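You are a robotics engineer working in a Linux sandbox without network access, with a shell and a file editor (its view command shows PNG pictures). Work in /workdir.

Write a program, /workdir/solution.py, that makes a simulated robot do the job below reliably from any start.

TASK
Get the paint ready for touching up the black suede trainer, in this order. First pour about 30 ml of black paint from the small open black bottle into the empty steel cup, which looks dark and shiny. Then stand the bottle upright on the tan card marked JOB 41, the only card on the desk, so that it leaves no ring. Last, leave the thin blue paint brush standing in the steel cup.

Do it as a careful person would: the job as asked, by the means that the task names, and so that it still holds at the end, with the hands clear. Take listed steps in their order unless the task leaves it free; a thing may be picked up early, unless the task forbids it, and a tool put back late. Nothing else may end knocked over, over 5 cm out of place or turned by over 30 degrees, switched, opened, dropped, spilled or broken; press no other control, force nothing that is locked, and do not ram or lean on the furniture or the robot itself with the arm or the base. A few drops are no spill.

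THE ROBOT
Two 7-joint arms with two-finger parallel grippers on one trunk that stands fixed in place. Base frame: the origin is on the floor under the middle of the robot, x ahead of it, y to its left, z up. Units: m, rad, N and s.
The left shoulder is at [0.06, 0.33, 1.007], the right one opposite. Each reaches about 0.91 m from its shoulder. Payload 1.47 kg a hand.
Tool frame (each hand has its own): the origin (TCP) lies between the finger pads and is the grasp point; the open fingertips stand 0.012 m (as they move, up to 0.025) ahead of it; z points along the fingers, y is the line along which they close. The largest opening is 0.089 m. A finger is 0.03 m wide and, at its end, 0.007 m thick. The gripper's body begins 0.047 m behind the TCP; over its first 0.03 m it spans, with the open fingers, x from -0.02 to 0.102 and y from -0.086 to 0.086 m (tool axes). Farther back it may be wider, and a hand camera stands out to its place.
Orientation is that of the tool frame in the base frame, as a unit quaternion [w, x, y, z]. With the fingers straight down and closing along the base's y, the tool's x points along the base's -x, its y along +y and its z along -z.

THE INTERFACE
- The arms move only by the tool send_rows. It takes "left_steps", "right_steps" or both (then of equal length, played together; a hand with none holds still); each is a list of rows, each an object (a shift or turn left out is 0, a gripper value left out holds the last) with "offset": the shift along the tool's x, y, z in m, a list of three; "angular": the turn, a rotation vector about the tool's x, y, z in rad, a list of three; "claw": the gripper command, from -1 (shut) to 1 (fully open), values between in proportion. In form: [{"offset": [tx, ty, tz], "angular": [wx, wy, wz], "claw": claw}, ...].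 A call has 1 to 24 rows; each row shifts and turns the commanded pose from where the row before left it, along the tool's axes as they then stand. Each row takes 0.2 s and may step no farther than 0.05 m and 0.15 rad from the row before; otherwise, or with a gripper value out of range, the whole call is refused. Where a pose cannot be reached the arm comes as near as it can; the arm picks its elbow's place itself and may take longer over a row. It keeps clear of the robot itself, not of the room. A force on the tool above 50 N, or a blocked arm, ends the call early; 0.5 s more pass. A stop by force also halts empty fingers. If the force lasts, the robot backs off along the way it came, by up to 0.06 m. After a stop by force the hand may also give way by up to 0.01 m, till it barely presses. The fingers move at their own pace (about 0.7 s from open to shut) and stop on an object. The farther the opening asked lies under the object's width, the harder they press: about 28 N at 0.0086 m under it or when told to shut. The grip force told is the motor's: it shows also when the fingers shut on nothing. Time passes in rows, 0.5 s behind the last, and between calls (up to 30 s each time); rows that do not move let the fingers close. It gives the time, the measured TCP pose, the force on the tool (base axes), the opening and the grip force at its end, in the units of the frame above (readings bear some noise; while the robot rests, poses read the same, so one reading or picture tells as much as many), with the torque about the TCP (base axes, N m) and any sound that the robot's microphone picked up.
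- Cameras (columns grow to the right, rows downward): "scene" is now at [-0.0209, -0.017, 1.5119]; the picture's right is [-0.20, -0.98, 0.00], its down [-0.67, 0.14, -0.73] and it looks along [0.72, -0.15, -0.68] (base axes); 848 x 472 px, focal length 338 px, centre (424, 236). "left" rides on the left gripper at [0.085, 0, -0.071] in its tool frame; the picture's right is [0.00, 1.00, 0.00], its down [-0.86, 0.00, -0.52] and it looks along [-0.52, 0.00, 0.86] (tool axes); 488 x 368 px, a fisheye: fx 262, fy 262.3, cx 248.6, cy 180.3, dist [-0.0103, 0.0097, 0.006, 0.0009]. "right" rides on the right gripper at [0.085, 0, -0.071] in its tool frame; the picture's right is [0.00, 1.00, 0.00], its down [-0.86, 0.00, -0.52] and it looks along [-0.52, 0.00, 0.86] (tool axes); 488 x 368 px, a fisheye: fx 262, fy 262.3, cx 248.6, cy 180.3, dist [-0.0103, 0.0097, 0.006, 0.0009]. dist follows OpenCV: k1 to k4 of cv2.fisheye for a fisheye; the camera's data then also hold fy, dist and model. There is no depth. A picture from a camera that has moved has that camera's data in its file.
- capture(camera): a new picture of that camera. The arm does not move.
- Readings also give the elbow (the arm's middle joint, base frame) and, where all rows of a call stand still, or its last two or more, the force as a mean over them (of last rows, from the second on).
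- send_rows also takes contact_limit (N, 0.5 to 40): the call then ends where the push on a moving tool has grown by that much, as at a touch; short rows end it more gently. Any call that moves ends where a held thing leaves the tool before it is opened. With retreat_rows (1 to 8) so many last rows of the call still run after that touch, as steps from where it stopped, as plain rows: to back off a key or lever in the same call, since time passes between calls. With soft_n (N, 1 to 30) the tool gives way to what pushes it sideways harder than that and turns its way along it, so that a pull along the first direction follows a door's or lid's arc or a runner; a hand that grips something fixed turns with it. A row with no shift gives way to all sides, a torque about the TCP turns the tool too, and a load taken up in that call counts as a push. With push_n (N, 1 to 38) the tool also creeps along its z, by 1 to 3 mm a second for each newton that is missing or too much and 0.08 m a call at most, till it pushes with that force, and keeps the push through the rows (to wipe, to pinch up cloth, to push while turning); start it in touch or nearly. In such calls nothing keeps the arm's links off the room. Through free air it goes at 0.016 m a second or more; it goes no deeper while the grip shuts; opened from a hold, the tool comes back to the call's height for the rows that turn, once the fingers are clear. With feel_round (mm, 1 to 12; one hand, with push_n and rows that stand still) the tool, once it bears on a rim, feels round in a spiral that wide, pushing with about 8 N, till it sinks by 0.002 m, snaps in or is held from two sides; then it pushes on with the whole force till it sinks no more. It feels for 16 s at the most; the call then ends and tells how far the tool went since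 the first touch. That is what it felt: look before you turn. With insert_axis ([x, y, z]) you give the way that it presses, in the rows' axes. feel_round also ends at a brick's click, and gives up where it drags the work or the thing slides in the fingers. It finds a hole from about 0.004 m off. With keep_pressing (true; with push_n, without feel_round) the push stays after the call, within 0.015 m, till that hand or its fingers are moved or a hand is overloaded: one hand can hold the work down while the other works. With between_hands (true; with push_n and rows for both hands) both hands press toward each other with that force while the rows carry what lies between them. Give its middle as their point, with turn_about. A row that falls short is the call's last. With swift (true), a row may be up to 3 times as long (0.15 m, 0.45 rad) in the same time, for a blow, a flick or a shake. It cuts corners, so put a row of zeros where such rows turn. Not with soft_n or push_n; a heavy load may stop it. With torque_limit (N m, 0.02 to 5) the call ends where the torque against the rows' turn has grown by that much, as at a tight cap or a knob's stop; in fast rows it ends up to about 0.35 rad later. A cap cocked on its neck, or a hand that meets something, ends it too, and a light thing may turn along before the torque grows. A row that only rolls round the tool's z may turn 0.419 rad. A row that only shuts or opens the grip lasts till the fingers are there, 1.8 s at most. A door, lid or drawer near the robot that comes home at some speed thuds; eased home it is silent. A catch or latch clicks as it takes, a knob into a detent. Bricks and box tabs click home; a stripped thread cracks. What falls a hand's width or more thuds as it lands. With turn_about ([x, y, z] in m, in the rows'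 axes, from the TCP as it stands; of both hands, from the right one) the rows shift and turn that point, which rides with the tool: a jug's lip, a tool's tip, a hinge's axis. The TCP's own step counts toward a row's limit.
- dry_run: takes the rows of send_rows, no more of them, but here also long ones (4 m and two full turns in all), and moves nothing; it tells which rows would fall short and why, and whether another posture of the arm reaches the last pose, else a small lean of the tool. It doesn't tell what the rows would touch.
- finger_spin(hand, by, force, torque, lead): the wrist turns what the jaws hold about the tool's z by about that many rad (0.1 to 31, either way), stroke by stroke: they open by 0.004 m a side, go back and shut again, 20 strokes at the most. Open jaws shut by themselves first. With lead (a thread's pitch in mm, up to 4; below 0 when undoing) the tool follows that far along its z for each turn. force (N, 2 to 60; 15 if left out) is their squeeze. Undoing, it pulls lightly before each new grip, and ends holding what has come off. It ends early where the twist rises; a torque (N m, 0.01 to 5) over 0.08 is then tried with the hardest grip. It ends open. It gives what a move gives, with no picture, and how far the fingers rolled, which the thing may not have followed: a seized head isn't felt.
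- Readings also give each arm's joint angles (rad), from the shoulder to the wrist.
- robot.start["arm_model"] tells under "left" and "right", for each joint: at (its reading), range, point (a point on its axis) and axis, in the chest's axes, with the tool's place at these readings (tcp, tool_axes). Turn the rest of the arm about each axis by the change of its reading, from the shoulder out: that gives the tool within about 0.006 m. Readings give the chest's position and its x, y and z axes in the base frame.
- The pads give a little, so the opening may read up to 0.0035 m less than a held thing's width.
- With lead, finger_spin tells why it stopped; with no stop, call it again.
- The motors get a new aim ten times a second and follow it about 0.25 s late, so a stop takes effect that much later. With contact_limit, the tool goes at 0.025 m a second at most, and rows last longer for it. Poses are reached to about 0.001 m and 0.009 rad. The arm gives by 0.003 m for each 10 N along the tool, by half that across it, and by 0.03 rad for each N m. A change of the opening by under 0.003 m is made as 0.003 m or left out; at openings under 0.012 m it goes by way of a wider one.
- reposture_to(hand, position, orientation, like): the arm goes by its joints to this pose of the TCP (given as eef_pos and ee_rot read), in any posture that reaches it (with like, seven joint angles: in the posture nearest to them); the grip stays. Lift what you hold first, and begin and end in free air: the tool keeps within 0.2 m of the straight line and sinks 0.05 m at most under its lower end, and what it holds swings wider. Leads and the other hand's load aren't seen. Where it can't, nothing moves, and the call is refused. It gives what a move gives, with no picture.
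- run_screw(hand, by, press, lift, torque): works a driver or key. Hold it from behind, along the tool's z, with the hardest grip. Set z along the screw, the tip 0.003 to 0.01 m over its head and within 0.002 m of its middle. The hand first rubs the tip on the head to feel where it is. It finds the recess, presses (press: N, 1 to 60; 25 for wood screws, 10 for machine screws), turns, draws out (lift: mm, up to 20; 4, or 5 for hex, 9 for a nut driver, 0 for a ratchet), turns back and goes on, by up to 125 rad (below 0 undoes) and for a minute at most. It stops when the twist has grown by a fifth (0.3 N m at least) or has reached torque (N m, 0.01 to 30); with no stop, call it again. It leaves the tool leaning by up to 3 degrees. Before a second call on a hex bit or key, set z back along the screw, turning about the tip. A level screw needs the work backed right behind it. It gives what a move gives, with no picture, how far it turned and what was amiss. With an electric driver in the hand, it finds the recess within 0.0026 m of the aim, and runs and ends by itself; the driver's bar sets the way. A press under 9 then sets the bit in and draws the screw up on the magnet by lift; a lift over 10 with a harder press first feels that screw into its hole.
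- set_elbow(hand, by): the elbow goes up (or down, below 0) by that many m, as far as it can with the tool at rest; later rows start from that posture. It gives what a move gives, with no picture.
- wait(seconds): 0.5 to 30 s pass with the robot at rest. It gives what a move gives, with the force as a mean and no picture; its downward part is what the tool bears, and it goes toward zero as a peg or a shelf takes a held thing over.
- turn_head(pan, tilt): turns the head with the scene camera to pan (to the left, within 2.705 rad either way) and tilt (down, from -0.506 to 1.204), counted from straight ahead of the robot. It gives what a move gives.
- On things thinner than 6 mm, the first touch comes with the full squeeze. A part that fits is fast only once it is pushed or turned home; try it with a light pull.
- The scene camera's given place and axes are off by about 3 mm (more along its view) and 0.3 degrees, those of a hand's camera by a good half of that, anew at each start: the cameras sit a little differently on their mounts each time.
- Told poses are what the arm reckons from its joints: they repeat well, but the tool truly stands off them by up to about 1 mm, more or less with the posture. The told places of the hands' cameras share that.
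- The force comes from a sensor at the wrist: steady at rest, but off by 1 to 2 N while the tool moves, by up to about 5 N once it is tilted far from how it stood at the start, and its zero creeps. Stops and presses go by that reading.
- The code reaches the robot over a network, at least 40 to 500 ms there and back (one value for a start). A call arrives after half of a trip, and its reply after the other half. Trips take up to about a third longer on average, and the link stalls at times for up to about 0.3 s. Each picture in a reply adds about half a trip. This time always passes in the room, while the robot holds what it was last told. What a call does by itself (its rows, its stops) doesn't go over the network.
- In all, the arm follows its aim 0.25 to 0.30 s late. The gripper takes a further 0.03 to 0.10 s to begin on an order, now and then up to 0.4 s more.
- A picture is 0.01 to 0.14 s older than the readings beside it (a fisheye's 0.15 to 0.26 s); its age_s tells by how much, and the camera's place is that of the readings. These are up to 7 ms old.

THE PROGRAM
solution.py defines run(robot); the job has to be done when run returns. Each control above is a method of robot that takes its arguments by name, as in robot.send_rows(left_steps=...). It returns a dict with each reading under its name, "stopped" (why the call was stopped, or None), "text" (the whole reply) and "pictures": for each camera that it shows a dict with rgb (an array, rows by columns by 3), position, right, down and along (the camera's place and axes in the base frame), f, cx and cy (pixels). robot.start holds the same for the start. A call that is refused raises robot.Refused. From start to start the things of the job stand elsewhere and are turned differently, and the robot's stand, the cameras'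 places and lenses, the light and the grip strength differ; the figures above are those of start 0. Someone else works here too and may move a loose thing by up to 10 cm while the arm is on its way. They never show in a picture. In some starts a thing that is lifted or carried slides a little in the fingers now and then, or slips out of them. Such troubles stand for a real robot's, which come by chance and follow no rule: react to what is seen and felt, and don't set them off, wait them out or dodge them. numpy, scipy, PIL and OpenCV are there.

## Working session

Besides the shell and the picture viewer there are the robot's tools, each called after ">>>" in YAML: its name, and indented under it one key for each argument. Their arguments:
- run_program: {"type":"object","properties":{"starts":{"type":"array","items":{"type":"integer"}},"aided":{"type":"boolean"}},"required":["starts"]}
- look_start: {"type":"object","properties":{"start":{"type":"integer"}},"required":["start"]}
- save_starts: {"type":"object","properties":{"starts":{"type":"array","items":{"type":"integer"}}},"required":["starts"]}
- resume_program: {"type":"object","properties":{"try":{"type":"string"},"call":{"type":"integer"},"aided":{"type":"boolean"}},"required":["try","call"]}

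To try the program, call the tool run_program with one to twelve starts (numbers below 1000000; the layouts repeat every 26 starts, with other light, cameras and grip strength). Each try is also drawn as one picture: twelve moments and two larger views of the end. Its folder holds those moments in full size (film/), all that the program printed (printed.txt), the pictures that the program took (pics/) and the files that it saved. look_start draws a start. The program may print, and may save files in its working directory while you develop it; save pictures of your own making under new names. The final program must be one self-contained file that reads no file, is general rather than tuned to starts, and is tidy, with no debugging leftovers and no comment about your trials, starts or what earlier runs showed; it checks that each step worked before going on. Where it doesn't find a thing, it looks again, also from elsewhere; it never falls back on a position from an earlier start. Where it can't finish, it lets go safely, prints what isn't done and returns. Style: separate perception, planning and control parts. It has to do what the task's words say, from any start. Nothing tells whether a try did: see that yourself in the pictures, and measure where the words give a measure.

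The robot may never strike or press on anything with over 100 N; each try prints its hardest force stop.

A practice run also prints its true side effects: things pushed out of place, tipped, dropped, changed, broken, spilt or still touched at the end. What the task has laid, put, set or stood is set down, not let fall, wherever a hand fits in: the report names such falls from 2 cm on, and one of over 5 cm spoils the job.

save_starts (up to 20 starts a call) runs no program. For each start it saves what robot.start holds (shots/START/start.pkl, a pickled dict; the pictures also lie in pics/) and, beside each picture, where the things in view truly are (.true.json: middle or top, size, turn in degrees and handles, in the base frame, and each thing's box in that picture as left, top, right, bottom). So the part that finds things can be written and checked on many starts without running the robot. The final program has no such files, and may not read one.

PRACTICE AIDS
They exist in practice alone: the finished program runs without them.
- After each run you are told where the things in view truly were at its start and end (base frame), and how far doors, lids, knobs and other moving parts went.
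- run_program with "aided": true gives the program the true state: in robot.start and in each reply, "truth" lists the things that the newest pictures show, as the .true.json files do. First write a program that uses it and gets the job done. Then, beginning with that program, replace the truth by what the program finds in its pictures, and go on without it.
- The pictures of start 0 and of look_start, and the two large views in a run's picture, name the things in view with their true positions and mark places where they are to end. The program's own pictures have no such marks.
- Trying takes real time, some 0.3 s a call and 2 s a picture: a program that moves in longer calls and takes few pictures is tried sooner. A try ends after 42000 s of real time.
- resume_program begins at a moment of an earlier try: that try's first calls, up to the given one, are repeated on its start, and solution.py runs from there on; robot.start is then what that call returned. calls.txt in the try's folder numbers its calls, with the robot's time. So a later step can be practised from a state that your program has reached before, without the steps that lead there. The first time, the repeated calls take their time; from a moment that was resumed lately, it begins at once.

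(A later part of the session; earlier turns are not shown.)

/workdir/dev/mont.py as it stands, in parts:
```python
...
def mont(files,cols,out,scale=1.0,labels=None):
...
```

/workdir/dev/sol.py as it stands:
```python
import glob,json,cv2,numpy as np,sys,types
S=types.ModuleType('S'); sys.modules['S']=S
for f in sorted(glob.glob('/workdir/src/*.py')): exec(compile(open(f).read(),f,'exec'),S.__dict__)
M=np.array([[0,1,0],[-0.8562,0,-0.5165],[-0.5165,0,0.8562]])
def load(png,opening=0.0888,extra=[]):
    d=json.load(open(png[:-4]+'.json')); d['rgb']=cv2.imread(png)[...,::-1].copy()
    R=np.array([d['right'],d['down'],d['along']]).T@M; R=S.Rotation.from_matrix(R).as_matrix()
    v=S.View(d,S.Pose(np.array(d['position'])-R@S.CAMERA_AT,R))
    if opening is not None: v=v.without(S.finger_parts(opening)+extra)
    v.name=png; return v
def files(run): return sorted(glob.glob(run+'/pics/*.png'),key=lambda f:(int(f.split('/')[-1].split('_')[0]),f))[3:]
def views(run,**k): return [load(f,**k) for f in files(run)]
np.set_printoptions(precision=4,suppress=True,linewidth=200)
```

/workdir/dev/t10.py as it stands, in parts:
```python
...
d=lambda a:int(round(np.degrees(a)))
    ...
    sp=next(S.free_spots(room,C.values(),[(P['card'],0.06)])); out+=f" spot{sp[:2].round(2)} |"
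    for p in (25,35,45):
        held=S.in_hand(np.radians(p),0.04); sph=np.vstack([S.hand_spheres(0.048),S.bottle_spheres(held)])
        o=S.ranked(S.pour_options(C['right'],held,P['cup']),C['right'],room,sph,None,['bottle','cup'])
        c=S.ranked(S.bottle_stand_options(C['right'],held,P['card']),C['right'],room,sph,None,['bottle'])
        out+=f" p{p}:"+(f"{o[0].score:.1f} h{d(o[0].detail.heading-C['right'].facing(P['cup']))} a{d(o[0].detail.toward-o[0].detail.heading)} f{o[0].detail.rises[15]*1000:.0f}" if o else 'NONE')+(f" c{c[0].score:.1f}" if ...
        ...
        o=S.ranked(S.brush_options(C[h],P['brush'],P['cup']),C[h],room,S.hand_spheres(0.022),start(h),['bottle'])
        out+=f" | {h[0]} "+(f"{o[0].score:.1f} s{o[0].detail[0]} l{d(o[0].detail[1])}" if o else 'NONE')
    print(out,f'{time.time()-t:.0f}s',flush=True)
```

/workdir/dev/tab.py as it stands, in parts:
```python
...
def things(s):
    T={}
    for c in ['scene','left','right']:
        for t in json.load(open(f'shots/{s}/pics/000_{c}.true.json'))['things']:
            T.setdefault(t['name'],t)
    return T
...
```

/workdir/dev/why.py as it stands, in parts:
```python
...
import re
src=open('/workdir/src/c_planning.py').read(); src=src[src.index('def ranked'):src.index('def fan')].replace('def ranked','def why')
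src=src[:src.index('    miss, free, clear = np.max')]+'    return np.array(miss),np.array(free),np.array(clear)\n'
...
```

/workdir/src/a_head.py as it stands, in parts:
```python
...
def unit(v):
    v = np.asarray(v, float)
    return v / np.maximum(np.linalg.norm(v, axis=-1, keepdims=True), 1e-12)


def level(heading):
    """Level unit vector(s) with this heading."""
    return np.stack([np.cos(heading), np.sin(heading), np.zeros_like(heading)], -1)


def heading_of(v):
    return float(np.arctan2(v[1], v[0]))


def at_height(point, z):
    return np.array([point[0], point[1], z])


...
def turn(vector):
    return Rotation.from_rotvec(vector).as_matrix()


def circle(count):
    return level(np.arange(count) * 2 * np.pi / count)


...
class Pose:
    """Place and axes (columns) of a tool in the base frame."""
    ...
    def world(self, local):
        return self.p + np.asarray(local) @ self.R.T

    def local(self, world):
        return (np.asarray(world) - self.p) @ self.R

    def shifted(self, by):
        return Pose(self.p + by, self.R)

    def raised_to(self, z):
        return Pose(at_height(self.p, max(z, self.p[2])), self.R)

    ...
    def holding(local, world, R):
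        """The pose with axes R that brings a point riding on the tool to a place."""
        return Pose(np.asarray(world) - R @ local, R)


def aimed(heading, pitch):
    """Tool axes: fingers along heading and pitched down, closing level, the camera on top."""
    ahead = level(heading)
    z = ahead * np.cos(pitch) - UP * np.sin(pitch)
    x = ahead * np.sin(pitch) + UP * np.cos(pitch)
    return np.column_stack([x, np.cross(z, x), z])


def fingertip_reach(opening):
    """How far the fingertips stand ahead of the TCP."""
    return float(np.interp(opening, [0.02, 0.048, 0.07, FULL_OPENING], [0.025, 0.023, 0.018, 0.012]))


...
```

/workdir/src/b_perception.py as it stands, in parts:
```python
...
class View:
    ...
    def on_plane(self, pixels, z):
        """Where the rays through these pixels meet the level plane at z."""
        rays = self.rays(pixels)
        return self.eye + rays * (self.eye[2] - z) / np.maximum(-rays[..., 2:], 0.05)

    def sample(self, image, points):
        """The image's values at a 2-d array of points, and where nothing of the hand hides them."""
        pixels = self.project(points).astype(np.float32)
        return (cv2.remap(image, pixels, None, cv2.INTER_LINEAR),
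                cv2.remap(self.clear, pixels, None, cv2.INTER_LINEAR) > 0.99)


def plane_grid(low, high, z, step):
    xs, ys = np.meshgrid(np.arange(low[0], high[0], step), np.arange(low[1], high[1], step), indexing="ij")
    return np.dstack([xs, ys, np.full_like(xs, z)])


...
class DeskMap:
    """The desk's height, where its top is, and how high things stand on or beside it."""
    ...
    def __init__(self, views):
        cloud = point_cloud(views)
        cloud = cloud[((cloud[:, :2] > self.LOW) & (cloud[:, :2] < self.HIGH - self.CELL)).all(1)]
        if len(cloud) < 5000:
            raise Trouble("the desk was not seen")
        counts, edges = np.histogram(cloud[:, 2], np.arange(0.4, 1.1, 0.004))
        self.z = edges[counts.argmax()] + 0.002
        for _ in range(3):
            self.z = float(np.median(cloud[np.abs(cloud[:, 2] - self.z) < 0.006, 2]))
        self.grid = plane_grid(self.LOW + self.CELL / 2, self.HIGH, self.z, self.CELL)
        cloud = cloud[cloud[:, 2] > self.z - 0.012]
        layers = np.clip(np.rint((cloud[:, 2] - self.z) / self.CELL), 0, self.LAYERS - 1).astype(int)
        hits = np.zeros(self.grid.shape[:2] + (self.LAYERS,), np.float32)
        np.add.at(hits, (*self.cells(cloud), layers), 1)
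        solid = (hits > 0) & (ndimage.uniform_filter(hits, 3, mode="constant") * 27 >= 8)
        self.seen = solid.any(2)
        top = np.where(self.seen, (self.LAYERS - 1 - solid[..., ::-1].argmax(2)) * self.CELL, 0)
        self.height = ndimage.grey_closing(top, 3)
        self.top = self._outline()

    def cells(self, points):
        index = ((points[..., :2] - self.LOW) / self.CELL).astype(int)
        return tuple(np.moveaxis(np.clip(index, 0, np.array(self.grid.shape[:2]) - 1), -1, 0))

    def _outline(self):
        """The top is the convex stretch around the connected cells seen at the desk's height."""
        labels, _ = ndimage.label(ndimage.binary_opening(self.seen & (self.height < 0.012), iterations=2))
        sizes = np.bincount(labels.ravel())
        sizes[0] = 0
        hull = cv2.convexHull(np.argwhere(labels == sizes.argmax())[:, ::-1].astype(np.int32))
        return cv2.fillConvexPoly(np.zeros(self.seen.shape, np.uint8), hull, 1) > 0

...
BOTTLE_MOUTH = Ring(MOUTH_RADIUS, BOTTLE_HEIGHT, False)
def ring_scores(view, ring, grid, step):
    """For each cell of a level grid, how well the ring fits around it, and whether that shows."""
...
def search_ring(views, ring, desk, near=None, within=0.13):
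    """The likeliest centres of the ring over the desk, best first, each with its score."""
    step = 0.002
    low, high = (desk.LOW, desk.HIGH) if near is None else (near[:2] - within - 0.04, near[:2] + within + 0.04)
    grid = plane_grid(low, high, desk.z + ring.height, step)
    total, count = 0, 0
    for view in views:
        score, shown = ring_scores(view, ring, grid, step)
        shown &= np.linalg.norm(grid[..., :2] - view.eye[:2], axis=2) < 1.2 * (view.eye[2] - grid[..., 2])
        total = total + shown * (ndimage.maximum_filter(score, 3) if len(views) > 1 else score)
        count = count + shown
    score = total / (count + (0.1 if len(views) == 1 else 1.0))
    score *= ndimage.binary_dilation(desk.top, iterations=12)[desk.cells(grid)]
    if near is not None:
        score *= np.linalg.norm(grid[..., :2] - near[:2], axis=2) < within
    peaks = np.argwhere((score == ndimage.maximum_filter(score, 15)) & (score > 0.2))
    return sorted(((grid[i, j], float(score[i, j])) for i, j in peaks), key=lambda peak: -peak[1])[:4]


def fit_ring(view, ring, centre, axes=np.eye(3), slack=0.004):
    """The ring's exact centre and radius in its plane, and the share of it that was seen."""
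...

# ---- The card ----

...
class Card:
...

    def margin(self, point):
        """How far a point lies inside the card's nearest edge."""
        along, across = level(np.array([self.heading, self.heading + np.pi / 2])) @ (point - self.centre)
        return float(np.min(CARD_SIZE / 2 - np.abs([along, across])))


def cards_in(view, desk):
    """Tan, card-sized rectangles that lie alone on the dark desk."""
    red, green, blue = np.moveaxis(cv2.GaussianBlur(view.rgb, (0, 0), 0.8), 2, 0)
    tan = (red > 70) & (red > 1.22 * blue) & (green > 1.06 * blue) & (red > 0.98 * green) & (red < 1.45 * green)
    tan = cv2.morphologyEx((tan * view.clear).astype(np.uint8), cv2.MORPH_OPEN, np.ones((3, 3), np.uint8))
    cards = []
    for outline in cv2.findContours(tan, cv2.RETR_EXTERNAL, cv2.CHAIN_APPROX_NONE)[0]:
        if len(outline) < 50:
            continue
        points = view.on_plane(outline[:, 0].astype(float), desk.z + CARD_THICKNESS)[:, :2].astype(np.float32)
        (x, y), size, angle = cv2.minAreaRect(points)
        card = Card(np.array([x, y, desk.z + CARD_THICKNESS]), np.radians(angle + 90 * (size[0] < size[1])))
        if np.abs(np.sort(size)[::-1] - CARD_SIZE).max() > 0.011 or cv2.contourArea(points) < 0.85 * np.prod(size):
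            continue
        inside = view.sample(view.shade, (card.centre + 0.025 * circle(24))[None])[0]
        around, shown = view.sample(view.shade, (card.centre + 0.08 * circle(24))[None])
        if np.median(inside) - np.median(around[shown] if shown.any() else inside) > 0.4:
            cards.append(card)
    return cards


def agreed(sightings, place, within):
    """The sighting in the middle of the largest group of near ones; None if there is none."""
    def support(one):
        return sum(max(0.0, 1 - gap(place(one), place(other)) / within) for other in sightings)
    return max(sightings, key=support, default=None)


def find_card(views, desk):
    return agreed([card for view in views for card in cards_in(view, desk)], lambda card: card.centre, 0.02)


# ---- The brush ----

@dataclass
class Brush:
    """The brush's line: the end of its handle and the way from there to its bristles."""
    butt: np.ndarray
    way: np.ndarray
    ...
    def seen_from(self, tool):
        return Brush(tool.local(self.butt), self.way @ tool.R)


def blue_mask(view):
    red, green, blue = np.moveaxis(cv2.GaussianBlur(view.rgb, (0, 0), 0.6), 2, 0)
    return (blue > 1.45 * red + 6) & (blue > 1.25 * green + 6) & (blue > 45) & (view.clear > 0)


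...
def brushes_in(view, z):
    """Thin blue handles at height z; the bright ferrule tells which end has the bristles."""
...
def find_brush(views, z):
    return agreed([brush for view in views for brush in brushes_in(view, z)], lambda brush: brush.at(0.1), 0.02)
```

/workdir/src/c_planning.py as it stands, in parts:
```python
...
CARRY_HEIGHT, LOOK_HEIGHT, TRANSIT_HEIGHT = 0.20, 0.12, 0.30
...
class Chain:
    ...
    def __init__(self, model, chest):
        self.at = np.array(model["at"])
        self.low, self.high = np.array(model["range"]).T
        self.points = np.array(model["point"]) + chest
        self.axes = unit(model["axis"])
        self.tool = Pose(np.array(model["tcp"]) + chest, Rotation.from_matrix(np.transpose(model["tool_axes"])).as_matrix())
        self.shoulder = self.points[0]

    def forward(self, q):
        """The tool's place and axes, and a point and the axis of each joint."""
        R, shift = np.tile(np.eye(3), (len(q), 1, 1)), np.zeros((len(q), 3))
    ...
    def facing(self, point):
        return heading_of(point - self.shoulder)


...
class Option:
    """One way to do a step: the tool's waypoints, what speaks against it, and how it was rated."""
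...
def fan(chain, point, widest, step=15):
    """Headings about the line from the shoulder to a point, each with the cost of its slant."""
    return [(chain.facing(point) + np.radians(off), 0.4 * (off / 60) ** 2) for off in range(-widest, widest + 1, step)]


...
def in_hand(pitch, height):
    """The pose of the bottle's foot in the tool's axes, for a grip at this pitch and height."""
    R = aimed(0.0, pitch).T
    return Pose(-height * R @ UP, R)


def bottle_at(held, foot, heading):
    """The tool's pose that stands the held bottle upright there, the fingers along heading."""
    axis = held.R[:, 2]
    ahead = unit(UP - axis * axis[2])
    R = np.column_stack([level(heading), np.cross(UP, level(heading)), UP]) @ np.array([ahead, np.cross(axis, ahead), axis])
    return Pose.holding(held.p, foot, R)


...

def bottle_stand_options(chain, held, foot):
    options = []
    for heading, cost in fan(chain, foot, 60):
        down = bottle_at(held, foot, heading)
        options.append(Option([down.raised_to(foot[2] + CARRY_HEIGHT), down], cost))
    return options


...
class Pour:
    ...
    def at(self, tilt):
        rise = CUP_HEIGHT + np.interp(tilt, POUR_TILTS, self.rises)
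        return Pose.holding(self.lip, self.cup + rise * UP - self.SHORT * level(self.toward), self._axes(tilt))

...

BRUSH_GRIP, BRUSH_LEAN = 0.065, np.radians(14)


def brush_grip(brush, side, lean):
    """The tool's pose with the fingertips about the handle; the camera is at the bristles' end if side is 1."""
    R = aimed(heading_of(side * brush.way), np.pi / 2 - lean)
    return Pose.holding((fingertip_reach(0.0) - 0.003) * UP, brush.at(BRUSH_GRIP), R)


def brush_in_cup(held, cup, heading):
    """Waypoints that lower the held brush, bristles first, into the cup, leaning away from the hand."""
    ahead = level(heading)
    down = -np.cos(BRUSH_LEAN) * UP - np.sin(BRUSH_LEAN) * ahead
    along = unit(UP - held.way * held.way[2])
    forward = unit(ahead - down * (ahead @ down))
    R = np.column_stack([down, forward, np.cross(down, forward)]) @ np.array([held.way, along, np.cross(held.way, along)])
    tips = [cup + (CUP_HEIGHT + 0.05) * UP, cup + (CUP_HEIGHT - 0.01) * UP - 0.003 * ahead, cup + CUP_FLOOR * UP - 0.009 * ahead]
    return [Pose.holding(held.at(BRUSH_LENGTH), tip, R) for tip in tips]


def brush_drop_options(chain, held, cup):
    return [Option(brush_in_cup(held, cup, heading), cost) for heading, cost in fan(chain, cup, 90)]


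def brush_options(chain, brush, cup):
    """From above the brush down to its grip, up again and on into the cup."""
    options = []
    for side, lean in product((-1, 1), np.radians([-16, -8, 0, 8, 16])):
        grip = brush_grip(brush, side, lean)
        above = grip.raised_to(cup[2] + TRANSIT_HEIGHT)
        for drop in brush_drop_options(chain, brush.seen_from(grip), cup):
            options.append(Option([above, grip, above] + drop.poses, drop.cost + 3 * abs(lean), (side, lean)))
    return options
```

View /workdir/dev/m.png

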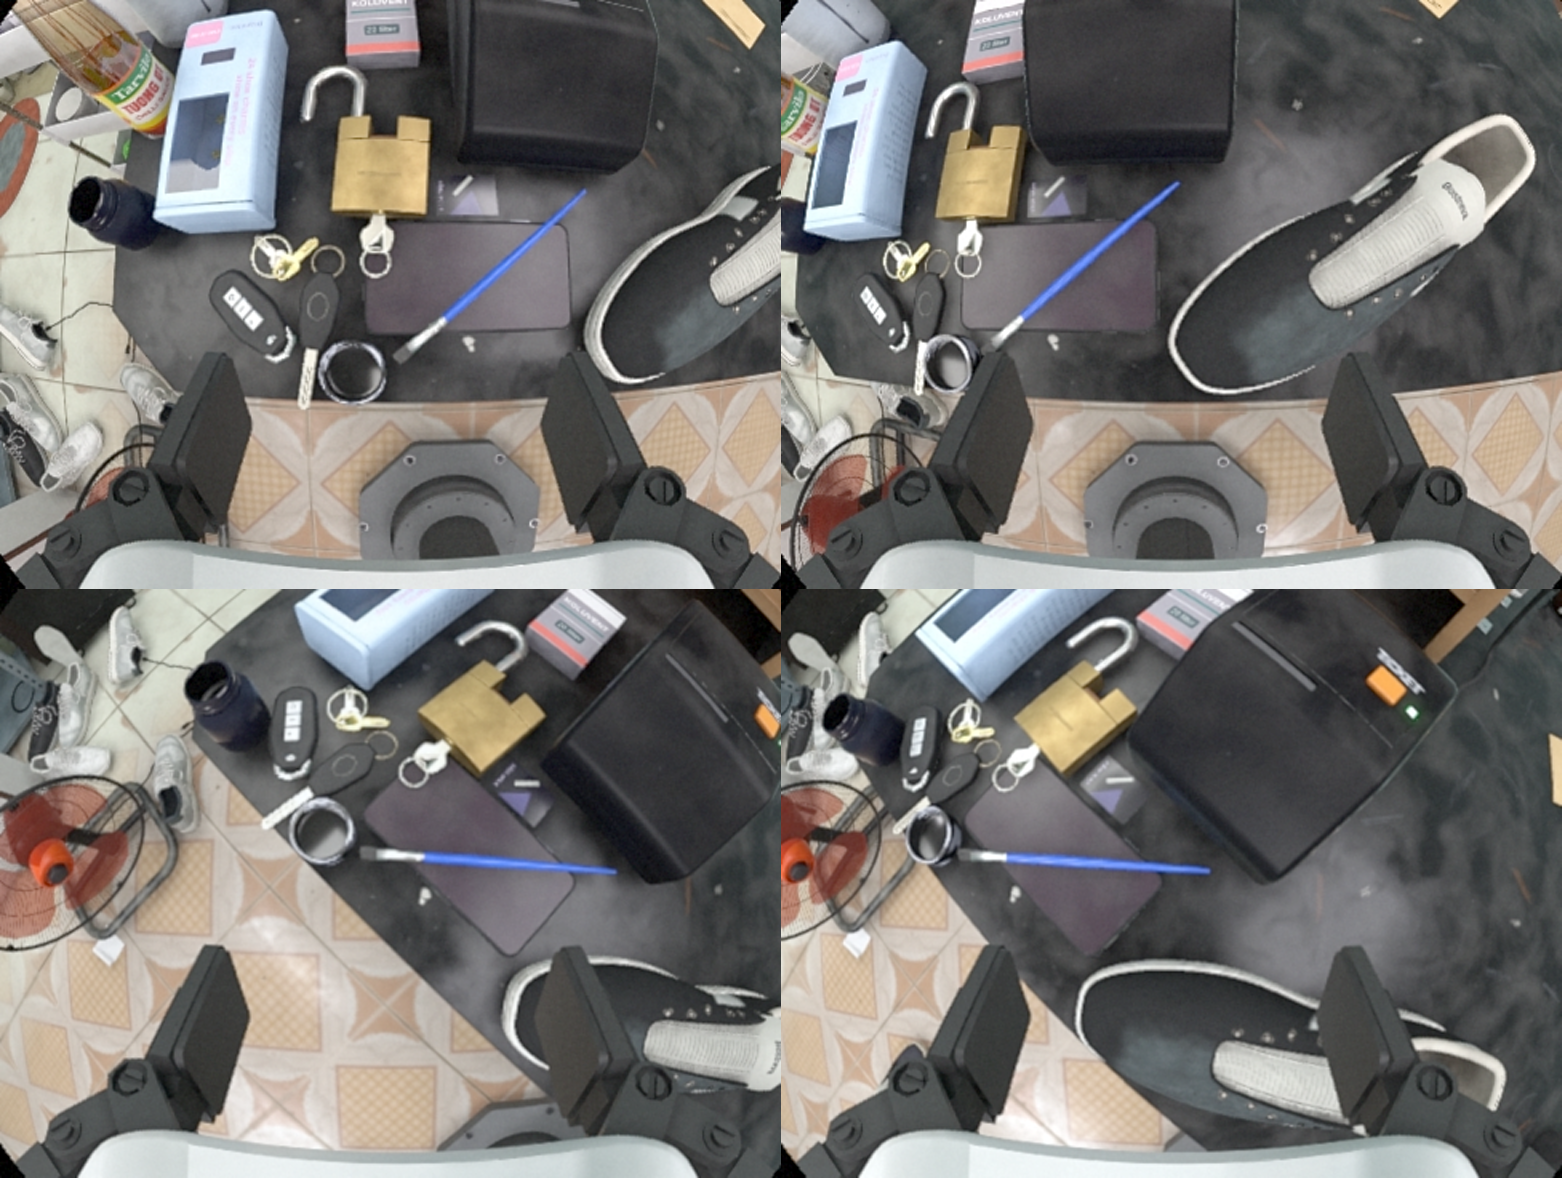

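```bash
cd /workdir && python3 - <<'E'
p='/workdir/src/c_planning.py'; s=open(p).read()
s=s.replace('''        self.shoulder = self.points[0]
''','''        self.shoulder = self.points[0]
        bends = np.linspace(self.low[3], 1.2, 50)[:, None] * np.eye(7)[3]
        self.low[3] = bends[np.linalg.norm(self.forward(bends)[2][:, 4] - self.shoulder, axis=1).argmax(), 3]
''')
s=s.replace('''def bottle_stand_options(chain, held, foot):
    options = []
    for heading, cost in fan(chain, foot, 60):
        down = bottle_at(held, foot, heading)
        options.append(Option([down.raised_to(foot[2] + CARRY_HEIGHT), down], cost))
    return options
''','''def bottle_stand_options(chain, held, spot, leeway=np.zeros(3)):
    """Straight down on the spot, or up to the leeway to either side of it; the detail is that shift."""
    options = []
    for (heading, cost), share in product(fan(chain, spot, 70, 7), (0, -0.5, 0.5, -1, 1) if leeway.any() else [0]):
        down = bottle_at(held, spot + share * leeway, heading)
        options.append(Option([down.raised_to(spot[2] + CARRY_HEIGHT), down], cost + 0.8 * abs(share), share * leeway))
    return options
''')
a=s.index('def brush_grip('); b=s.index('def brush_in_cup(')
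s=s[:a]+'''def brush_grip(brush, side, lean, roll):
    """The fingertips about the handle; the camera is at the bristles' end if side is 1."""
    R = aimed(heading_of(side * brush.way), np.pi / 2 - lean) @ turn([roll, 0, 0])
    return Pose.holding((fingertip_reach(0.0) - BRUSH_RADIUS) * UP, brush.at(BRUSH_GRIP), R)


'''+s[b:]
s=s.replace('''    return [Pose.holding(held.at(BRUSH_LENGTH), tip, R) for tip in tips]
''','''    poses = [Pose.holding(held.at(BRUSH_LENGTH), tip, R) for tip in tips]
    return [poses[0].raised_to(cup[2] + TRANSIT_HEIGHT + 0.02)] + poses
''')
s=s.replace('''    for side, lean in product((-1, 1), np.radians([-16, -8, 0, 8, 16])):
        grip = brush_grip(brush, side, lean)
        above = grip.raised_to(cup[2] + TRANSIT_HEIGHT)
        for drop in brush_drop_options(chain, brush.seen_from(grip), cup):
            options.append(Option([above, grip, above] + drop.poses, drop.cost + 3 * abs(lean), (side, lean)))
''','''    for side, lean, roll in product((-1, 1), np.radians([-14, -7, 0, 7, 14]), np.radians([-4, 0, 4])):
        grip = brush_grip(brush, side, lean, roll)
        above = grip.raised_to(cup[2] + BRUSH_HOVER)
        for drop in brush_drop_options(chain, brush.seen_from(grip), cup)[::2]:
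            poses = [above.raised_to(cup[2] + 0.24).shifted(-0.04 * level(chain.facing(grip.p))), above, grip, above]
            options.append(Option(poses + drop.poses, drop.cost + 3 * abs(lean) + 12 * abs(roll), (side, lean, roll)))
''')
s=s.replace("BRUSH_GRIP, BRUSH_LEAN = 0.065, np.radians(14)","BRUSH_GRIP, BRUSH_HOVER, BRUSH_LEAN = 0.065, 0.17, np.radians(14)")
open(p,'w').write(s)
p='/workdir/dev/t10.py'; s=open(p).read()
s=s.replace("0.046","0.042").replace("0.04)","0.042)").replace("(25,35,45)","(35,45,50)").replace("held,P['card'])","held,P['card'],0.02*S.level(np.radians(things(s)['job board']['yaw']+90)))").replace("l{d(o[0].detail[1])}","l{d(o[0].detail[1])} r{d(o[0].detail[2])}")
open(p,'w').write(s)
E
export OMP_NUM_THREADS=1; python3 dev/t10.py 0 > /tmp/a.txt 2>&1 & python3 dev/t10.py 1 > /tmp/b.txt 2>&1; wait; sort -n /tmp/a.txt /tmp/b.txt | sed 's/cup\[[^]]*\]//; s/spot\[[^]]*\]//'
```

```text
0  pick 4.5 p50 |  | p35:4.4 h-60 a-15 f28 c4.9 p45:4.4 h60 a15 f22 c5.0 p50:4.4 h-75 a-15 f22 c5.0 | l NONE | r 3.7 s1 l0 r0 3s
1  pick 5.0 p50 |  | p35:4.1 h-75 a0 f23 c4.8 p45:4.2 h-75 a15 f22 c4.9 p50:4.2 h-90 a15 f22 c5.0 | l 3.8 s1 l0 r0 | r NONE 3s
2  pick 4.9 p50 |  | p35:4.7 h-45 a0 f23 c5.0 p45:4.7 h-30 a0 f23 c5.0 p50:4.7 h-30 a0 f23 c5.0 | l 3.8 s1 l0 r0 | r NONE 3s
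3  pick 4.0 p50 |  | p35:4.5 h75 a0 f23 c4.2 p45:4.5 h45 a15 f22 c4.7 p50:4.4 h60 a15 f22 c4.8 | l NONE | r 3.7 s1 l0 r0 3s
4  pick 2.5 p50 |  | p35:4.7 h-30 a0 f23 c4.9 p45:4.7 h-30 a0 f23 c5.0 p50:4.7 h15 a15 f22 c5.0 | l NONE | r 3.7 s-1 l0 r0 3s
5  pick 4.8 p50 |  | p35:4.4 h-60 a-15 f28 c4.1 p45:4.4 h-60 a-15 f22 c4.3 p50:4.5 h-60 a-15 f22 c4.4 | l 3.8 s-1 l0 r0 | r 3.7 s1 l0 r0 3s
6  pick 4.8 p50 |  | p35:4.7 h30 a0 f23 c3.0 p45:4.7 h30 a0 f23 c3.1 p50:4.7 h30 a0 f23 c3.5 | l 3.8 s-1 l0 r0 | r 3.3 s1 l0 r0 3s
7  pick 4.5 p50 |  | p35:4.7 h45 a0 f23 c4.5 p45:4.7 h-30 a0 f23 c4.9 p50:4.7 h-30 a0 f23 c5.0 | l 3.8 s-1 l0 r0 | r 3.4 s1 l0 r0 3s
8  pick 4.9 p50 |  | p35:4.5 h-30 a-15 f28 c4.6 p45:4.5 h-45 a-15 f22 c4.7 p50:4.5 h60 a15 f22 c4.7 | l NONE | r 3.7 s1 l0 r0 3s
9  pick 4.8 p50 |  | p35:4.4 h-60 a-15 f28 c3.8 p45:4.4 h-60 a-15 f22 c4.2 p50:4.4 h-75 a-15 f22 c4.2 | l NONE | r 3.7 s1 l0 r0 3s
10  pick 4.8 p50 |  | p35:4.4 h-60 a-15 f28 c4.8 p45:4.4 h-60 a-15 f22 c5.0 p50:4.4 h-75 a-15 f22 c5.0 | l NONE | r 3.7 s1 l0 r0 3s
11  pick 3.2 p50 |  | p35:4.7 h30 a0 f23 c4.9 p45:4.6 h-60 a0 f23 c4.9 p50:4.6 h-45 a-15 f22 c5.0 | l 3.8 s-1 l0 r0 | r 3.4 s1 l0 r0 3s
12  pick 4.6 p50 |  | p35:4.7 h45 a0 f23 c5.0 p45:4.6 h-30 a-15 f22 c5.0 p50:4.6 h-45 a-15 f22 c5.0 | l NONE | r 3.7 s1 l0 r0 3s
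13  pick 5.0 p50 |  | p35:4.6 h-60 a0 f23 c5.0 p45:4.6 h-60 a0 f23 c5.0 p50:4.6 h-60 a0 f23 c5.0 | l 3.1 s1 l0 r0 | r NONE 3s
14  pick 2.9 p50 |  | p35:4.7 h30 a0 f23 c4.6 p45:4.7 h30 a0 f23 c4.7 p50:4.7 h30 a0 f23 c4.5 | l 3.8 s-1 l0 r0 | r 3.7 s1 l0 r0 3s
15  pick 1.6 p50 |  | p35:4.6 h-60 a0 f23 c3.5 p45:4.5 h45 a15 f22 c4.5 p50:4.6 h45 a15 f22 c4.6 | l NONE | r 3.7 s1 l0 r0 3s
16  pick 4.8 p50 |  | p35:4.5 h-75 a0 f23 c4.9 p45:4.5 h-45 a-15 f22 c5.0 p50:4.5 h-60 a-15 f22 c5.0 | l NONE | r 3.7 s1 l0 r0 3s
17  pick 2.7 p40 |  | p35:4.7 h-30 a0 f23 c5.0 p45:4.7 h-30 a0 f23 c5.0 p50:4.7 h-15 a-15 f22 c5.0 | l 3.1 s-1 l-7 r0 | r 2.2 s1 l14 r-4 4s
18  pick 4.9 p50 |  | p35:4.6 h-60 a0 f23 c4.7 p45:4.6 h-60 a0 f23 c5.0 p50:4.6 h45 a15 f22 c5.0 | l NONE | r 3.4 s1 l0 r0 3s
19  pick 4.8 p50 |  | p35:4.7 h30 a0 f23 c3.8 p45:4.7 h30 a0 f23 c4.0 p50:4.7 h30 a0 f23 c4.3 | l 3.7 s-1 l0 r0 | r 3.7 s1 l0 r0 3s
20  pick 4.8 p50 |  | p35:4.7 h30 a0 f23 c2.7 p45:4.7 h30 a0 f23 c3.9 p50:4.7 h30 a0 f23 c4.0 | l 3.8 s-1 l0 r0 | r 3.7 s1 l0 r0 3s
21  pick 4.9 p50 |  | p35:4.6 h-60 a0 f23 c4.9 p45:4.6 h30 a15 f22 c5.0 p50:4.6 h-45 a-15 f22 c5.0 | l NONE | r 3.4 s1 l0 r0 3s
22  pick 4.5 p50 |  | p35:4.5 h-75 a0 f23 c4.8 p45:4.4 h-60 a-15 f22 c5.0 p50:4.5 h-60 a-15 f22 c5.0 | l -0.0 s-1 l-14 r0 | r 3.3 s1 l0 r0 3s
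23  pick 1.3 p50 |  | p35:3.6 h75 a-15 f28 c5.0 p45:3.6 h90 a-30 f35 c5.0 p50:3.6 h90 a-30 f33 c5.0 | l 3.4 s1 l7 r0 | r NONE 3s
24  pick 4.8 p50 |  | p35:4.7 h-30 a0 f23 c4.9 p45:4.7 h30 a0 f23 c5.0 p50:4.7 h-30 a0 f23 c5.0 | l NONE | r 3.7 s1 l0 r0 3s
25  pick 4.8 p50 |  | p35:4.5 h-75 a0 f23 c3.2 p45:4.4 h-60 a-15 f22 c3.6 p50:4.5 h-60 a-15 f22 c3.7 | l NONE | r 3.7 s1 l0 r0 3s
```

```bash
cd /workdir && python3 - <<'E'
p='/workdir/src/b_perception.py'; s=open(p).read()
a=s.index('def cards_in('); b=s.index('def agreed(')
s=s[:a]+'''def tan_evidence(view, grid):
    """1 at cells that look tan, -1 at those that do not, 0 at hidden ones."""
    colour, clear = view.sample(cv2.GaussianBlur(view.rgb, (0, 0), 0.8), grid)
    red, green, blue = np.moveaxis(colour, 2, 0)
    tan = (red > 60) & (red > 1.2 * blue) & (green > 1.05 * blue) & (red > 0.98 * green) & (red < 1.45 * green)
    return clear * np.where(tan, 1, -1).astype(np.float32)


def find_card(views, desk, near=None, within=0.13):
    """The card-sized tan rectangle with no tan around it; None if there is none."""
    step, border = 0.002, 0.012
    low, high = (desk.LOW, desk.HIGH) if near is None else (near[:2] - within - 0.08, near[:2] + within + 0.08)
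    grid = plane_grid(low, high, desk.z + CARD_THICKNESS, step)
    seen = np.array([tan_evidence(view, grid) for view in views])
    evidence = seen.sum(0) / np.maximum(np.abs(seen).sum(0), 1)
    offsets = plane_grid([-0.09] * 2, [0.091] * 2, 0.0, step)
    allowed = desk.around[desk.cells(grid)] if near is None else np.linalg.norm(grid[..., :2] - near[:2], axis=2) < within
    best = (-np.inf,)
    for heading in np.radians(np.arange(0, 180, 3.0)):
        margin = Card(np.zeros(3), heading).margin(offsets)
        inside, outside = margin >= 0, (margin < 0) & (margin > -border)
        pattern = (inside / inside.sum() - outside / outside.sum()).astype(np.float32)
        score = cv2.filter2D(evidence, -1, pattern, borderType=cv2.BORDER_CONSTANT) * allowed
        if score.max() > best[0]:
            best = score.max(), Card(grid[np.unravel_index(score.argmax(), score.shape)], heading)
    margin = best[1].margin(grid)
    inside, outside = evidence[margin > 0.003], evidence[(margin < -0.003) & (margin > -border)]
    shown = np.mean(inside != 0) > 0.2 and np.mean(outside != 0) > 0.2
    return best[1] if shown and np.mean(inside[inside != 0]) > 0.45 and np.mean(outside[outside != 0]) < -0.6 else None


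'''+s[b:]
s=s.replace('''def find_card(views, desk):
    return agreed([card for view in views for card in cards_in(view, desk)], lambda card: card.centre, 0.02)


''','')
a=s.index('def agreed('); b=s.index('# ---- The brush')
ag=s[a:b]; s=s[:a]+s[b:]
s=s.replace('''    return agreed([brush for view in views for brush in brushes_in(view, z)], lambda brush: brush.at(0.1), 0.02)
''','''    """The sighting in the middle of the largest group of near ones; None if there is none."""
    found = [brush for view in views for brush in brushes_in(view, z)]
    return max(found, key=lambda one: sum(max(0, 0.02 - gap(one.butt, other.butt)) for other in found), default=None)


def refit_brush(view, brush):
    """The lying brush, corrected sideways and in heading from what shows of its handle; or None."""
    points = view.on_plane(np.argwhere(blue_mask(view))[:, ::-1].astype(float), brush.butt[2]) - brush.butt
    across = np.cross(UP, brush.way)
    along, aside = points @ brush.way, points @ across
    near = (along > -0.01) & (along < HANDLE_LENGTH + 0.01) & (np.abs(aside) < 0.014)
    if near.sum() < 150 or np.ptp(along[near]) < 0.04:
        return None
    slope, shift = np.polyfit(along[near], aside[near], 1)
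    return Brush(brush.butt + shift * across, unit(brush.way + slope * across))
''')
s=s.replace('''        """How far a point lies inside the card's nearest edge."""
        along, across = level(np.array([self.heading, self.heading + np.pi / 2])) @ (point - self.centre)
        return float(np.min(CARD_SIZE / 2 - np.abs([along, across])))
''','''        """How far points lie inside the card's nearest edge."""
        sides = level(np.array([self.heading, self.heading + np.pi / 2]))
        return np.min(CARD_SIZE / 2 - np.abs((points - self.centre) @ sides.T), -1)
''').replace("def margin(self, point):","def margin(self, points):")
s=s.replace('''        self.top = self._outline()
''','''        self.top = self._outline()
        self.around = ndimage.uniform_filter((self.seen & (self.height < 0.03)).astype(float), 25) > 0.08
''')
s=s.replace('''    score *= ndimage.binary_dilation(desk.top, iterations=12)[desk.cells(grid)]
    if near is not None:
        score *= np.linalg.norm(grid[..., :2] - near[:2], axis=2) < within
    peaks = np.argwhere((score == ndimage.maximum_filter(score, 15)) & (score > 0.2))
''','''    score *= desk.around[desk.cells(grid)] if near is None else np.linalg.norm(grid[..., :2] - near[:2], axis=2) < within
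    score = cv2.GaussianBlur(score, (0, 0), 0.5)
    peaks = np.argwhere((score == ndimage.maximum_filter(score, 15)) & (score > 0.2))
''')
s=s.replace('''# ---- The card ----''','''def refit_bottle(view, held):
    """The held bottle's foot (tool axes), from where its mouth shows near the expected place; or None."""
    mouth, axes = view.tool.world(held.world(BOTTLE_HEIGHT * UP)), view.tool.R @ held.R
    grid = mouth + plane_grid([-0.04] * 2, [0.04] * 2, 0.0, 0.001) @ axes.T
    score = ring_scores(view, BOTTLE_MOUTH, grid, 0.001)[0]
    centre, radius, share = fit_ring(view, BOTTLE_MOUTH, grid[np.unravel_index(score.argmax(), score.shape)], axes)
    if share < 0.45 or abs(radius / MOUTH_RADIUS - 1) > 0.25:
        return None
    mouth = view.eye + (centre - view.eye) * MOUTH_RADIUS / radius
    return Pose.holding(BOTTLE_HEIGHT * UP, view.tool.local(mouth), held.R)


# ---- The card ----''')
open(p,'w').write(s)
E
cat > dev/t9.py <<'E'
import sys,time,pickle; sys.path.insert(0,'dev')
from sol import *; from tab import things; from mont import mont
mm=lambda v:np.round(np.array(v)*1000,1).tolist()
def desk(s):
    D=S.DeskMap.__new__(S.DeskMap); D.__dict__=pickle.load(open(f'dev/desk{s}.pkl','rb'))
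    D.around=S.ndimage.uniform_filter((D.seen & (D.height < 0.03)).astype(float), 25) > 0.08; return D
def navy(V,c):
    o=[]
    for v in V:
        col,cl=v.sample(cv2.GaussianBlur(v.rgb,(0,0),0.8),(c-0.018*S.UP+0.021*S.circle(24))[None]); o.append(col[cl])
    return np.median(np.vstack(o),0).round()
if __name__=='__main__':
  for s in [13, 15, 23, 20, 17, 22]:
    V=views(f'runs/008_start{s}')[:16]; T=things(s); D=desk(s); print(s)
    for n,r in [('black paint bottle',S.BOTTLE_MOUTH),('steel cup',S.CUP_RIM)]:
        print('  ',n,[(mm(c[:2]-T[n]['centre'][:2]),round(k,2),round(float(S.ndimage.maximum_filter(D.height,7)[D.cells(c)]),2),navy(V,c).tolist()) for c,k in S.search_ring(V,r,D)][:3])
    t=time.time(); c=S.find_card(V,D); print('   card',mm(c.centre-T['job board']['centre']),round(np.degrees(c.heading)-T['job board']['yaw']),round(time.time()-t,1))
  for s in [1,4,6,13,15,23]:
    V=views(f'runs/007_start{s}'); T=things(s); D=desk(13); D.z=0.7; out=[]
    for k,(n,r) in enumerate([('black paint bottle',S.BOTTLE_MOUTH),('steel cup',S.CUP_RIM)]):
        c0=np.array(T[n]['centre'])
        if s==6 and k: c0[:2]=0.575,-0.232
        for v in V[12+4*k:16+4*k]:
            ps=S.search_ring([v],r,D,c0+[0.03,0.02,0]); f=[(sc,*S.fit_ring(v,r,c)) for c,sc in ps[:2]]
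            print(s,n[:5],f'{v.eye[2]:.2f}',[(round(sc,2),mm(c[:2]-c0[:2]),round(ra*1000,1),round(sh,2)) for sc,c,ra,sh in f])
E
python3 dev/t9.py
```

```text
13
   black paint bottle [([3.0, 7.0], 0.85, 0.08, [28.0, 29.0, 34.0]), ([253.0, -303.0], 0.58, 0.08, [16.0, 14.0, 13.0]), ([157.0, -189.0], 0.52, 0.06, [143.0, 139.0, 163.0])]
   steel cup [([1.0, -2.0], 0.35, 0.1, [71.0, 70.0, 74.0])]
   card [1.0, -3.0, 1.0] -92 1.5
15
   black paint bottle [([2.0, 2.0], 0.69, 0.08, [38.0, 35.0, 38.0]), ([282.0, -306.0], 0.57, 0.27, [15.0, 11.0, 9.0]), ([184.0, -378.0], 0.52, 0.1, [28.0, 26.0, 25.0])]
   steel cup [([1.0, -1.0], 0.63, 0.1, [69.0, 73.0, 76.0]), ([-37.0, 145.0], 0.23, 0.1, [110.0, 103.0, 95.0])]
   card [4.0, -3.0, 3.1] 271 1.4
23
   black paint bottle [([2.0, 2.0], 0.84, 0.08, [39.0, 39.0, 43.0]), ([176.0, -306.0], 0.57, 0.07, [41.0, 40.0, 35.0]), ([-80.0, -438.0], 0.51, 0.1, [26.0, 27.0, 26.0])]
   steel cup []
   card [1.0, 2.0, 5.8] 272 1.4
20
   black paint bottle [([-3.0, -2.0], 0.72, 0.09, [31.0, 31.0, 36.0]), ([427.0, 276.0], 0.58, 0.11, [47.0, 44.0, 45.0]), ([385.0, -276.0], 0.58, 0.28, [11.0, 9.0, 9.0])]
   steel cup [([1.0, 4.0], 0.4, 0.09, [91.0, 92.0, 95.0])]Traceback (most recent call last):
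  File "/workdir/dev/t9.py", line 17, in <module>
    t=time.time(); c=S.find_card(V,D); print('   card',mm(c.centre-T['job board']['centre']),round(np.degrees(c.heading)-T['job board']['yaw']),round(time.time()-t,1))
                                                          ^^^^^^^^
AttributeError: 'NoneType' object has no attribute 'centre'
```

```bash
cd /workdir && python3 - <<'E'
import sys; sys.path.insert(0,'dev')
from t9 import *
ims=[]
for s in [20,22,15]:
    V=views(f'runs/008_start{s}')[:16]; T=things(s); D=desk(s); c=np.array(T['job board']['centre'])
    g=S.plane_grid(c[:2]-0.2,c[:2]+0.2,D.z+0.002,0.002); seen=np.array([S.tan_evidence(v,g) for v in V]); ev=seen.sum(0)/np.maximum(np.abs(seen).sum(0),1)
    ims.append(cv2.cvtColor(((ev+1)*127).astype(np.uint8)[::-1,::-1],cv2.COLOR_GRAY2BGR))
    for k in (4,14,5,13): ims.append(V[k].sample(V[k].rgb,g)[0].astype(np.uint8)[::-1,::-1,::-1].copy())
mont(ims,5,'dev/m.png',1.2)
E
```

```text
(no output)
```

View /workdir/dev/m.png

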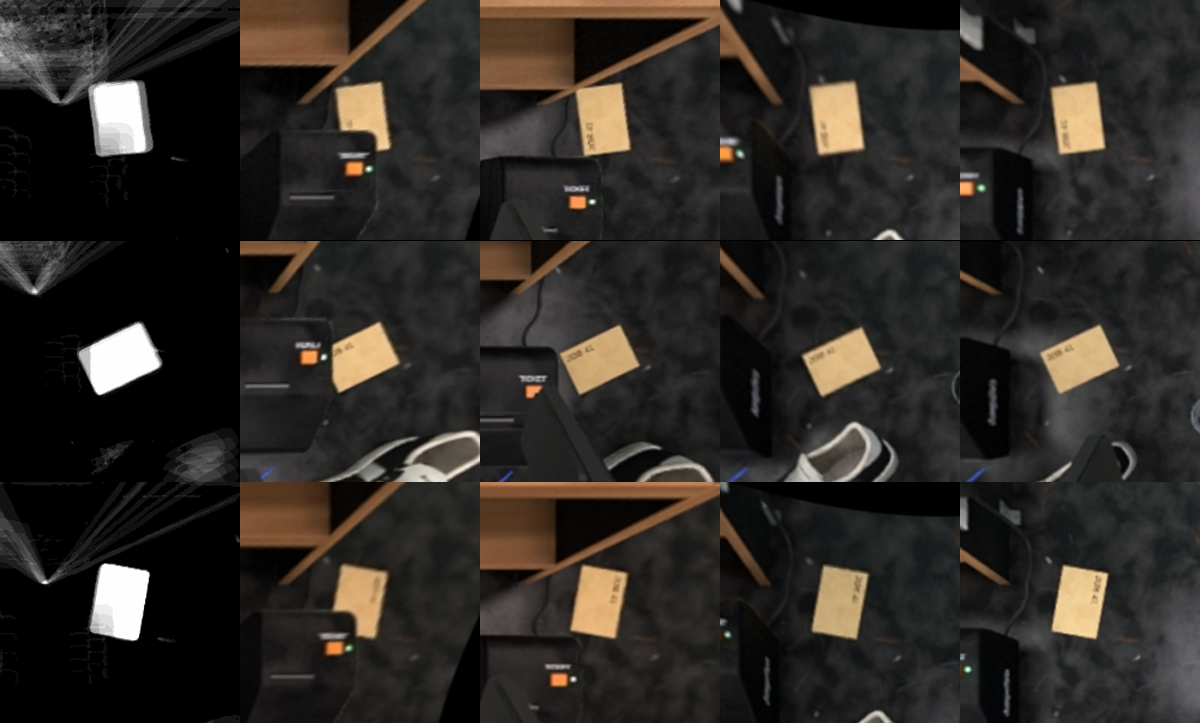

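```bash
cd /workdir && python3 - <<'E'
p='/workdir/src/b_perception.py'; s=open(p).read()
s=s.replace("evidence[(margin < -0.003) & (margin > -border)]","evidence[(margin < -0.005) & (margin > -0.02)]").replace("np.mean(outside[outside != 0]) < -0.6","np.mean(outside[outside != 0]) < -0.5").replace("(red < 1.45 * green)","(red < 1.4 * green)")
open(p,'w').write(s)
E
python3 dev/t9.py | tail -n +13 | cut -c1-200
python3 - <<'E'
import sys; sys.path.insert(0,'/workdir/dev')
from t9 import *
for f in ['033','039','047','075','089','096','100']:
    v=load(f'/workdir/runs/006_start7/pics/{f}_right.png',None); h=S.in_hand(np.radians(45),0.035); r=S.refit_bottle(v,h); print(f,None if r is None else mm((r.p-h.p)@h.R))
E
```

```text
20
   black paint bottle [([-3.0, -2.0], 0.72, 0.09, [31.0, 31.0, 36.0]), ([427.0, 276.0], 0.58, 0.11, [47.0, 44.0, 45.0]), ([385.0, -276.0], 0.58, 0.28, [11.0, 9.0, 9.0])]
   steel cup [([1.0, 4.0], 0.4, 0.09, [91.0, 92.0, 95.0])]
   card [3.0, 1.0, -2.7] -92 1.4
17
   black paint bottle [([5.0, 3.0], 0.79, 0.08, [30.0, 31.0, 38.0]), ([127.0, -385.0], 0.52, 0.09, [14.0, 12.0, 11.0]), ([165.0, -351.0], 0.5, 0.09, [12.0, 11.0, 10.0])]
   steel cup [([0.0, 0.0], 0.51, 0.1, [67.0, 69.0, 71.0]), ([-26.0, 120.0], 0.22, 0.1, [111.0, 106.0, 99.0])]
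   card [0.0, -3.0, 1.0] 271 1.3
22
   black paint bottle [([0.0, 3.0], 0.62, 0.02, [34.0, 33.0, 37.0]), ([368.0, -71.0], 0.6, 0.28, [31.0, 25.0, 20.0]), ([370.0, -299.0], 0.59, 0.28, [18.0, 14.0, 11.0])]
   steel cup [([2.0, 1.0], 0.59, 0.1, [68.0, 71.0, 76.0])]
   card [3.0, -2.0, -1.7] 92 1.4
1 black 1.05 [(0.9, [-0.4, 2.7], np.float64(14.8), 0.95), (0.73, [14.3, 41.4], np.float64(15.5), 0.58)]
1 black 1.05 [(0.79, [1.6, 12.5], np.float64(12.3), 0.35), (0.69, [-12.7, -26.3], np.float64(16.7), 0.37)]
1 black 0.97 [(0.84, [-1.6, 4.1], np.float64(15.0), 1.0), (0.61, [17.2, -44.9], np.float64(11.5), 0.48)]
1 black 0.90 [(0.9, [-1.1, 2.5], np.float64(14.9), 0.95), (0.75, [24.2, -103.6], np.float64(13.5), 0.3)]
1 steel 1.05 [(0.35, [1.1, -2.5], np.float64(26.0), 0.98)]
1 steel 1.05 [(0.34, [1.0, -2.6], np.float64(26.1), 0.98)]
1 steel 1.05 [(0.35, [1.0, -2.6], np.float64(26.0), 0.98)]
1 steel 1.05 [(0.35, [1.0, -2.6], np.float64(26.0), 0.98)]
4 black 1.05 [(0.78, [-0.6, 2.4], np.float64(14.7), 1.0), (0.72, [53.1, -23.9], np.float64(14.0), 0.4)]
4 black 1.05 [(0.71, [-83.4, -30.4], np.float64(15.1), 0.58), (0.67, [-29.4, -82.9], np.float64(13.0), 0.52)]
4 black 0.97 [(0.79, [-0.1, 2.2], np.float64(15.3), 0.93), (0.71, [-78.2, -14.3], np.float64(13.6), 0.43)]
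4 black 0.90 [(0.91, [0.4, 2.0], np.float64(15.2), 0.87), (0.61, [51.6, -28.3], np.float64(10.5), 0.38)]
4 steel 1.05 [(0.36, [2.6, -0.6], np.float64(26.4), 0.95)]
4 steel 1.05 [(0.43, [2.8, 0.8], np.float64(26.2), 0.87)]
4 steel 0.97 []
4 steel 0.94 []
6 black 1.05 [(0.85, [-2.0, 0.8], np.float64(14.7), 0.72), (0.77, [128.8, 38.8], np.float64(14.9), 0.4)]
6 black 1.05 [(0.74, [46.9, -30.2], np.float64(11.9), 0.52), (0.68, [-11.2, -28.6], np.float64(12.9), 0.47)]
6 black 0.97 [(0.81, [-2.5, 1.0], np.float64(14.8), 0.97), (0.72, [100.6, -62.1], np.float64(16.2), 0.27)]
6 black 0.90 [(0.91, [-1.8, 0.7], np.float64(15.1), 0.95), (0.67, [92.0, -56.6], np.float64(13.3), 0.3)]
6 steel 1.05 [(0.46, [-23.8, -94.8], np.float64(25.9), 0.92)]
6 steel 1.05 [(0.42, [-22.6, -95.5], np.float64(25.7), 0.88), (0.25, [33.0, 59.4], np.float64(25.9), 0.47)]
6 steel 0.97 [(0.6, [0.6, -2.4], np.float64(25.7), 0.87)]
6 steel 0.94 [(0.66, [1.5, -2.8], np.float64(25.7), 0.92), (0.2, [32.6, 55.9], np.float64(26.2), 0.35)]
13 black 1.05 [(0.89, [-0.4, 2.7], np.float64(14.7), 0.98), (0.72, [14.5, 40.5], np.float64(15.1), 0.52)]
13 black 1.05 [(0.76, [-5.1, 13.6], np.float64(11.1), 0.47), (0.66, [-12.8, -27.8], np.float64(14.5), 0.37)]
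13 black 0.97 [(0.8, [-1.0, 3.6], np.float64(15.1), 0.85), (0.66, [17.7, -45.5], np.float64(11.4), 0.38)]
13 black 0.90 [(0.89, [-1.8, 3.1], np.float64(14.6), 0.93), (0.72, [23.2, -100.6], np.float64(12.1), 0.53)]
13 steel 1.05 [(0.38, [0.5, 0.2], np.float64(26.3), 0.92)]
13 steel 1.05 [(0.55, [0.3, -0.1], np.float64(26.0), 0.97)]
13 steel 0.97 [(0.49, [-0.9, -0.8], np.float64(26.1), 0.9)]
13 steel 0.94 []
15 black 1.05 [(0.82, [1.0, -0.4], np.float64(14.6), 0.97), (0.67, [-96.9, -3.0], np.float64(15.1), 0.48)]
15 black 1.05 [(0.69, [-43.3, -85.1], np.float64(13.5), 0.52), (0.64, [12.9, 8.8], np.float64(15.5), 0.5)]
15 black 0.97 [(0.79, [0.4, -1.5], np.float64(15.1), 0.97), (0.67, [38.4, -33.5], np.float64(10.8), 0.42)]
15 black 0.90 [(0.89, [0.7, -1.7], np.float64(14.8), 0.88), (0.67, [76.2, -7.5], np.float64(15.1), 0.37)]
15 steel 1.05 [(0.37, [0.7, -2.5], np.float64(26.6), 0.9)]
15 steel 1.05 [(0.47, [0.3, -1.3], np.float64(26.2), 0.95), (0.26, [-35.2, 100.9], np.float64(24.5), 0.53)]
15 steel 0.97 [(0.43, [0.5, -2.0], np.float64(26.5), 0.93)]
15 steel 0.94 [(0.42, [0.2, -2.0], np.float64(26.3), 1.0)]
23 black 1.05 [(0.9, [5.4, 1.1], np.float64(14.7), 0.97), (0.77, [49.4, -77.3], np.float64(6.5), 0.57)]
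23 black 1.05 [(0.7, [-41.2, 1.0], np.float64(14.9), 0.4), (0.68, [3.9, 4.4], np.float64(11.0), 0.4)]
23 black 0.97 [(0.83, [1.9, 0.4], np.float64(15.4), 0.85), (0.72, [-40.0, 14.4], np.float64(13.9), 0.35)]
23 black 0.90 [(0.9, [1.4, 0.2], np.float64(15.1), 0.95), (0.68, [-32.4, 10.4], np.float64(14.8), 0.2)]
23 steel 1.09 [(0.43, [0.7, 3.3], np.float64(26.0), 0.93)]
23 steel 1.09 [(0.4, [0.9, 3.6], np.float64(26.0), 0.9)]
23 steel 1.09 [(0.4, [0.9, 3.6], np.float64(26.0), 0.9)]
23 steel 1.09 [(0.4, [0.9, 3.6], np.float64(26.1), 0.88)]
033 None
039 None
047 None
075 None
089 None
096 None
100 None
```

```bash
cd /workdir && cat > dev/t13.py <<'E'
import sys; sys.path.insert(0,'/workdir/dev')
from t9 import *
def crop(v,c,axes=np.eye(3),half=0.04,n=200,g=0.55):
    G=c+S.plane_grid([-half]*2,[half]*2,0.0,2*half/n)@axes.T; im,cl=v.sample(v.rgb,G); im=(255*(im/255)**g).astype(np.uint8)[...,::-1].copy(); im[~cl,2]=np.maximum(im[~cl,2],120); return im[::-1,::-1].copy()
if __name__=='__main__':
  ims=[]
  for s in [1,4,6,13,15]:
    V=views(f'runs/007_start{s}'); T=things(s)
    for k,(n,r) in enumerate([('black paint bottle',S.BOTTLE_MOUTH),('steel cup',S.CUP_RIM)]):
        c0=S.at_height(T[n]['centre'],0.7+r.height)
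        if s==6 and k: c0[:2]=0.575,-0.232
        ims+=[crop(v,c0) for v in V[12+4*k:16+4*k]]
  for f in ['033','039','047','075','089','096','100']:
    v=load(f'/workdir/runs/006_start7/pics/{f}_right.png',None); h=S.in_hand(np.radians(45),0.035); ims.append(crop(v,v.tool.world(h.world(0.074*S.UP)),v.tool.R@h.R))
  mont(ims,8,'dev/m.png',1)
E
python3 dev/t13.py
```

```text
(no output)
```

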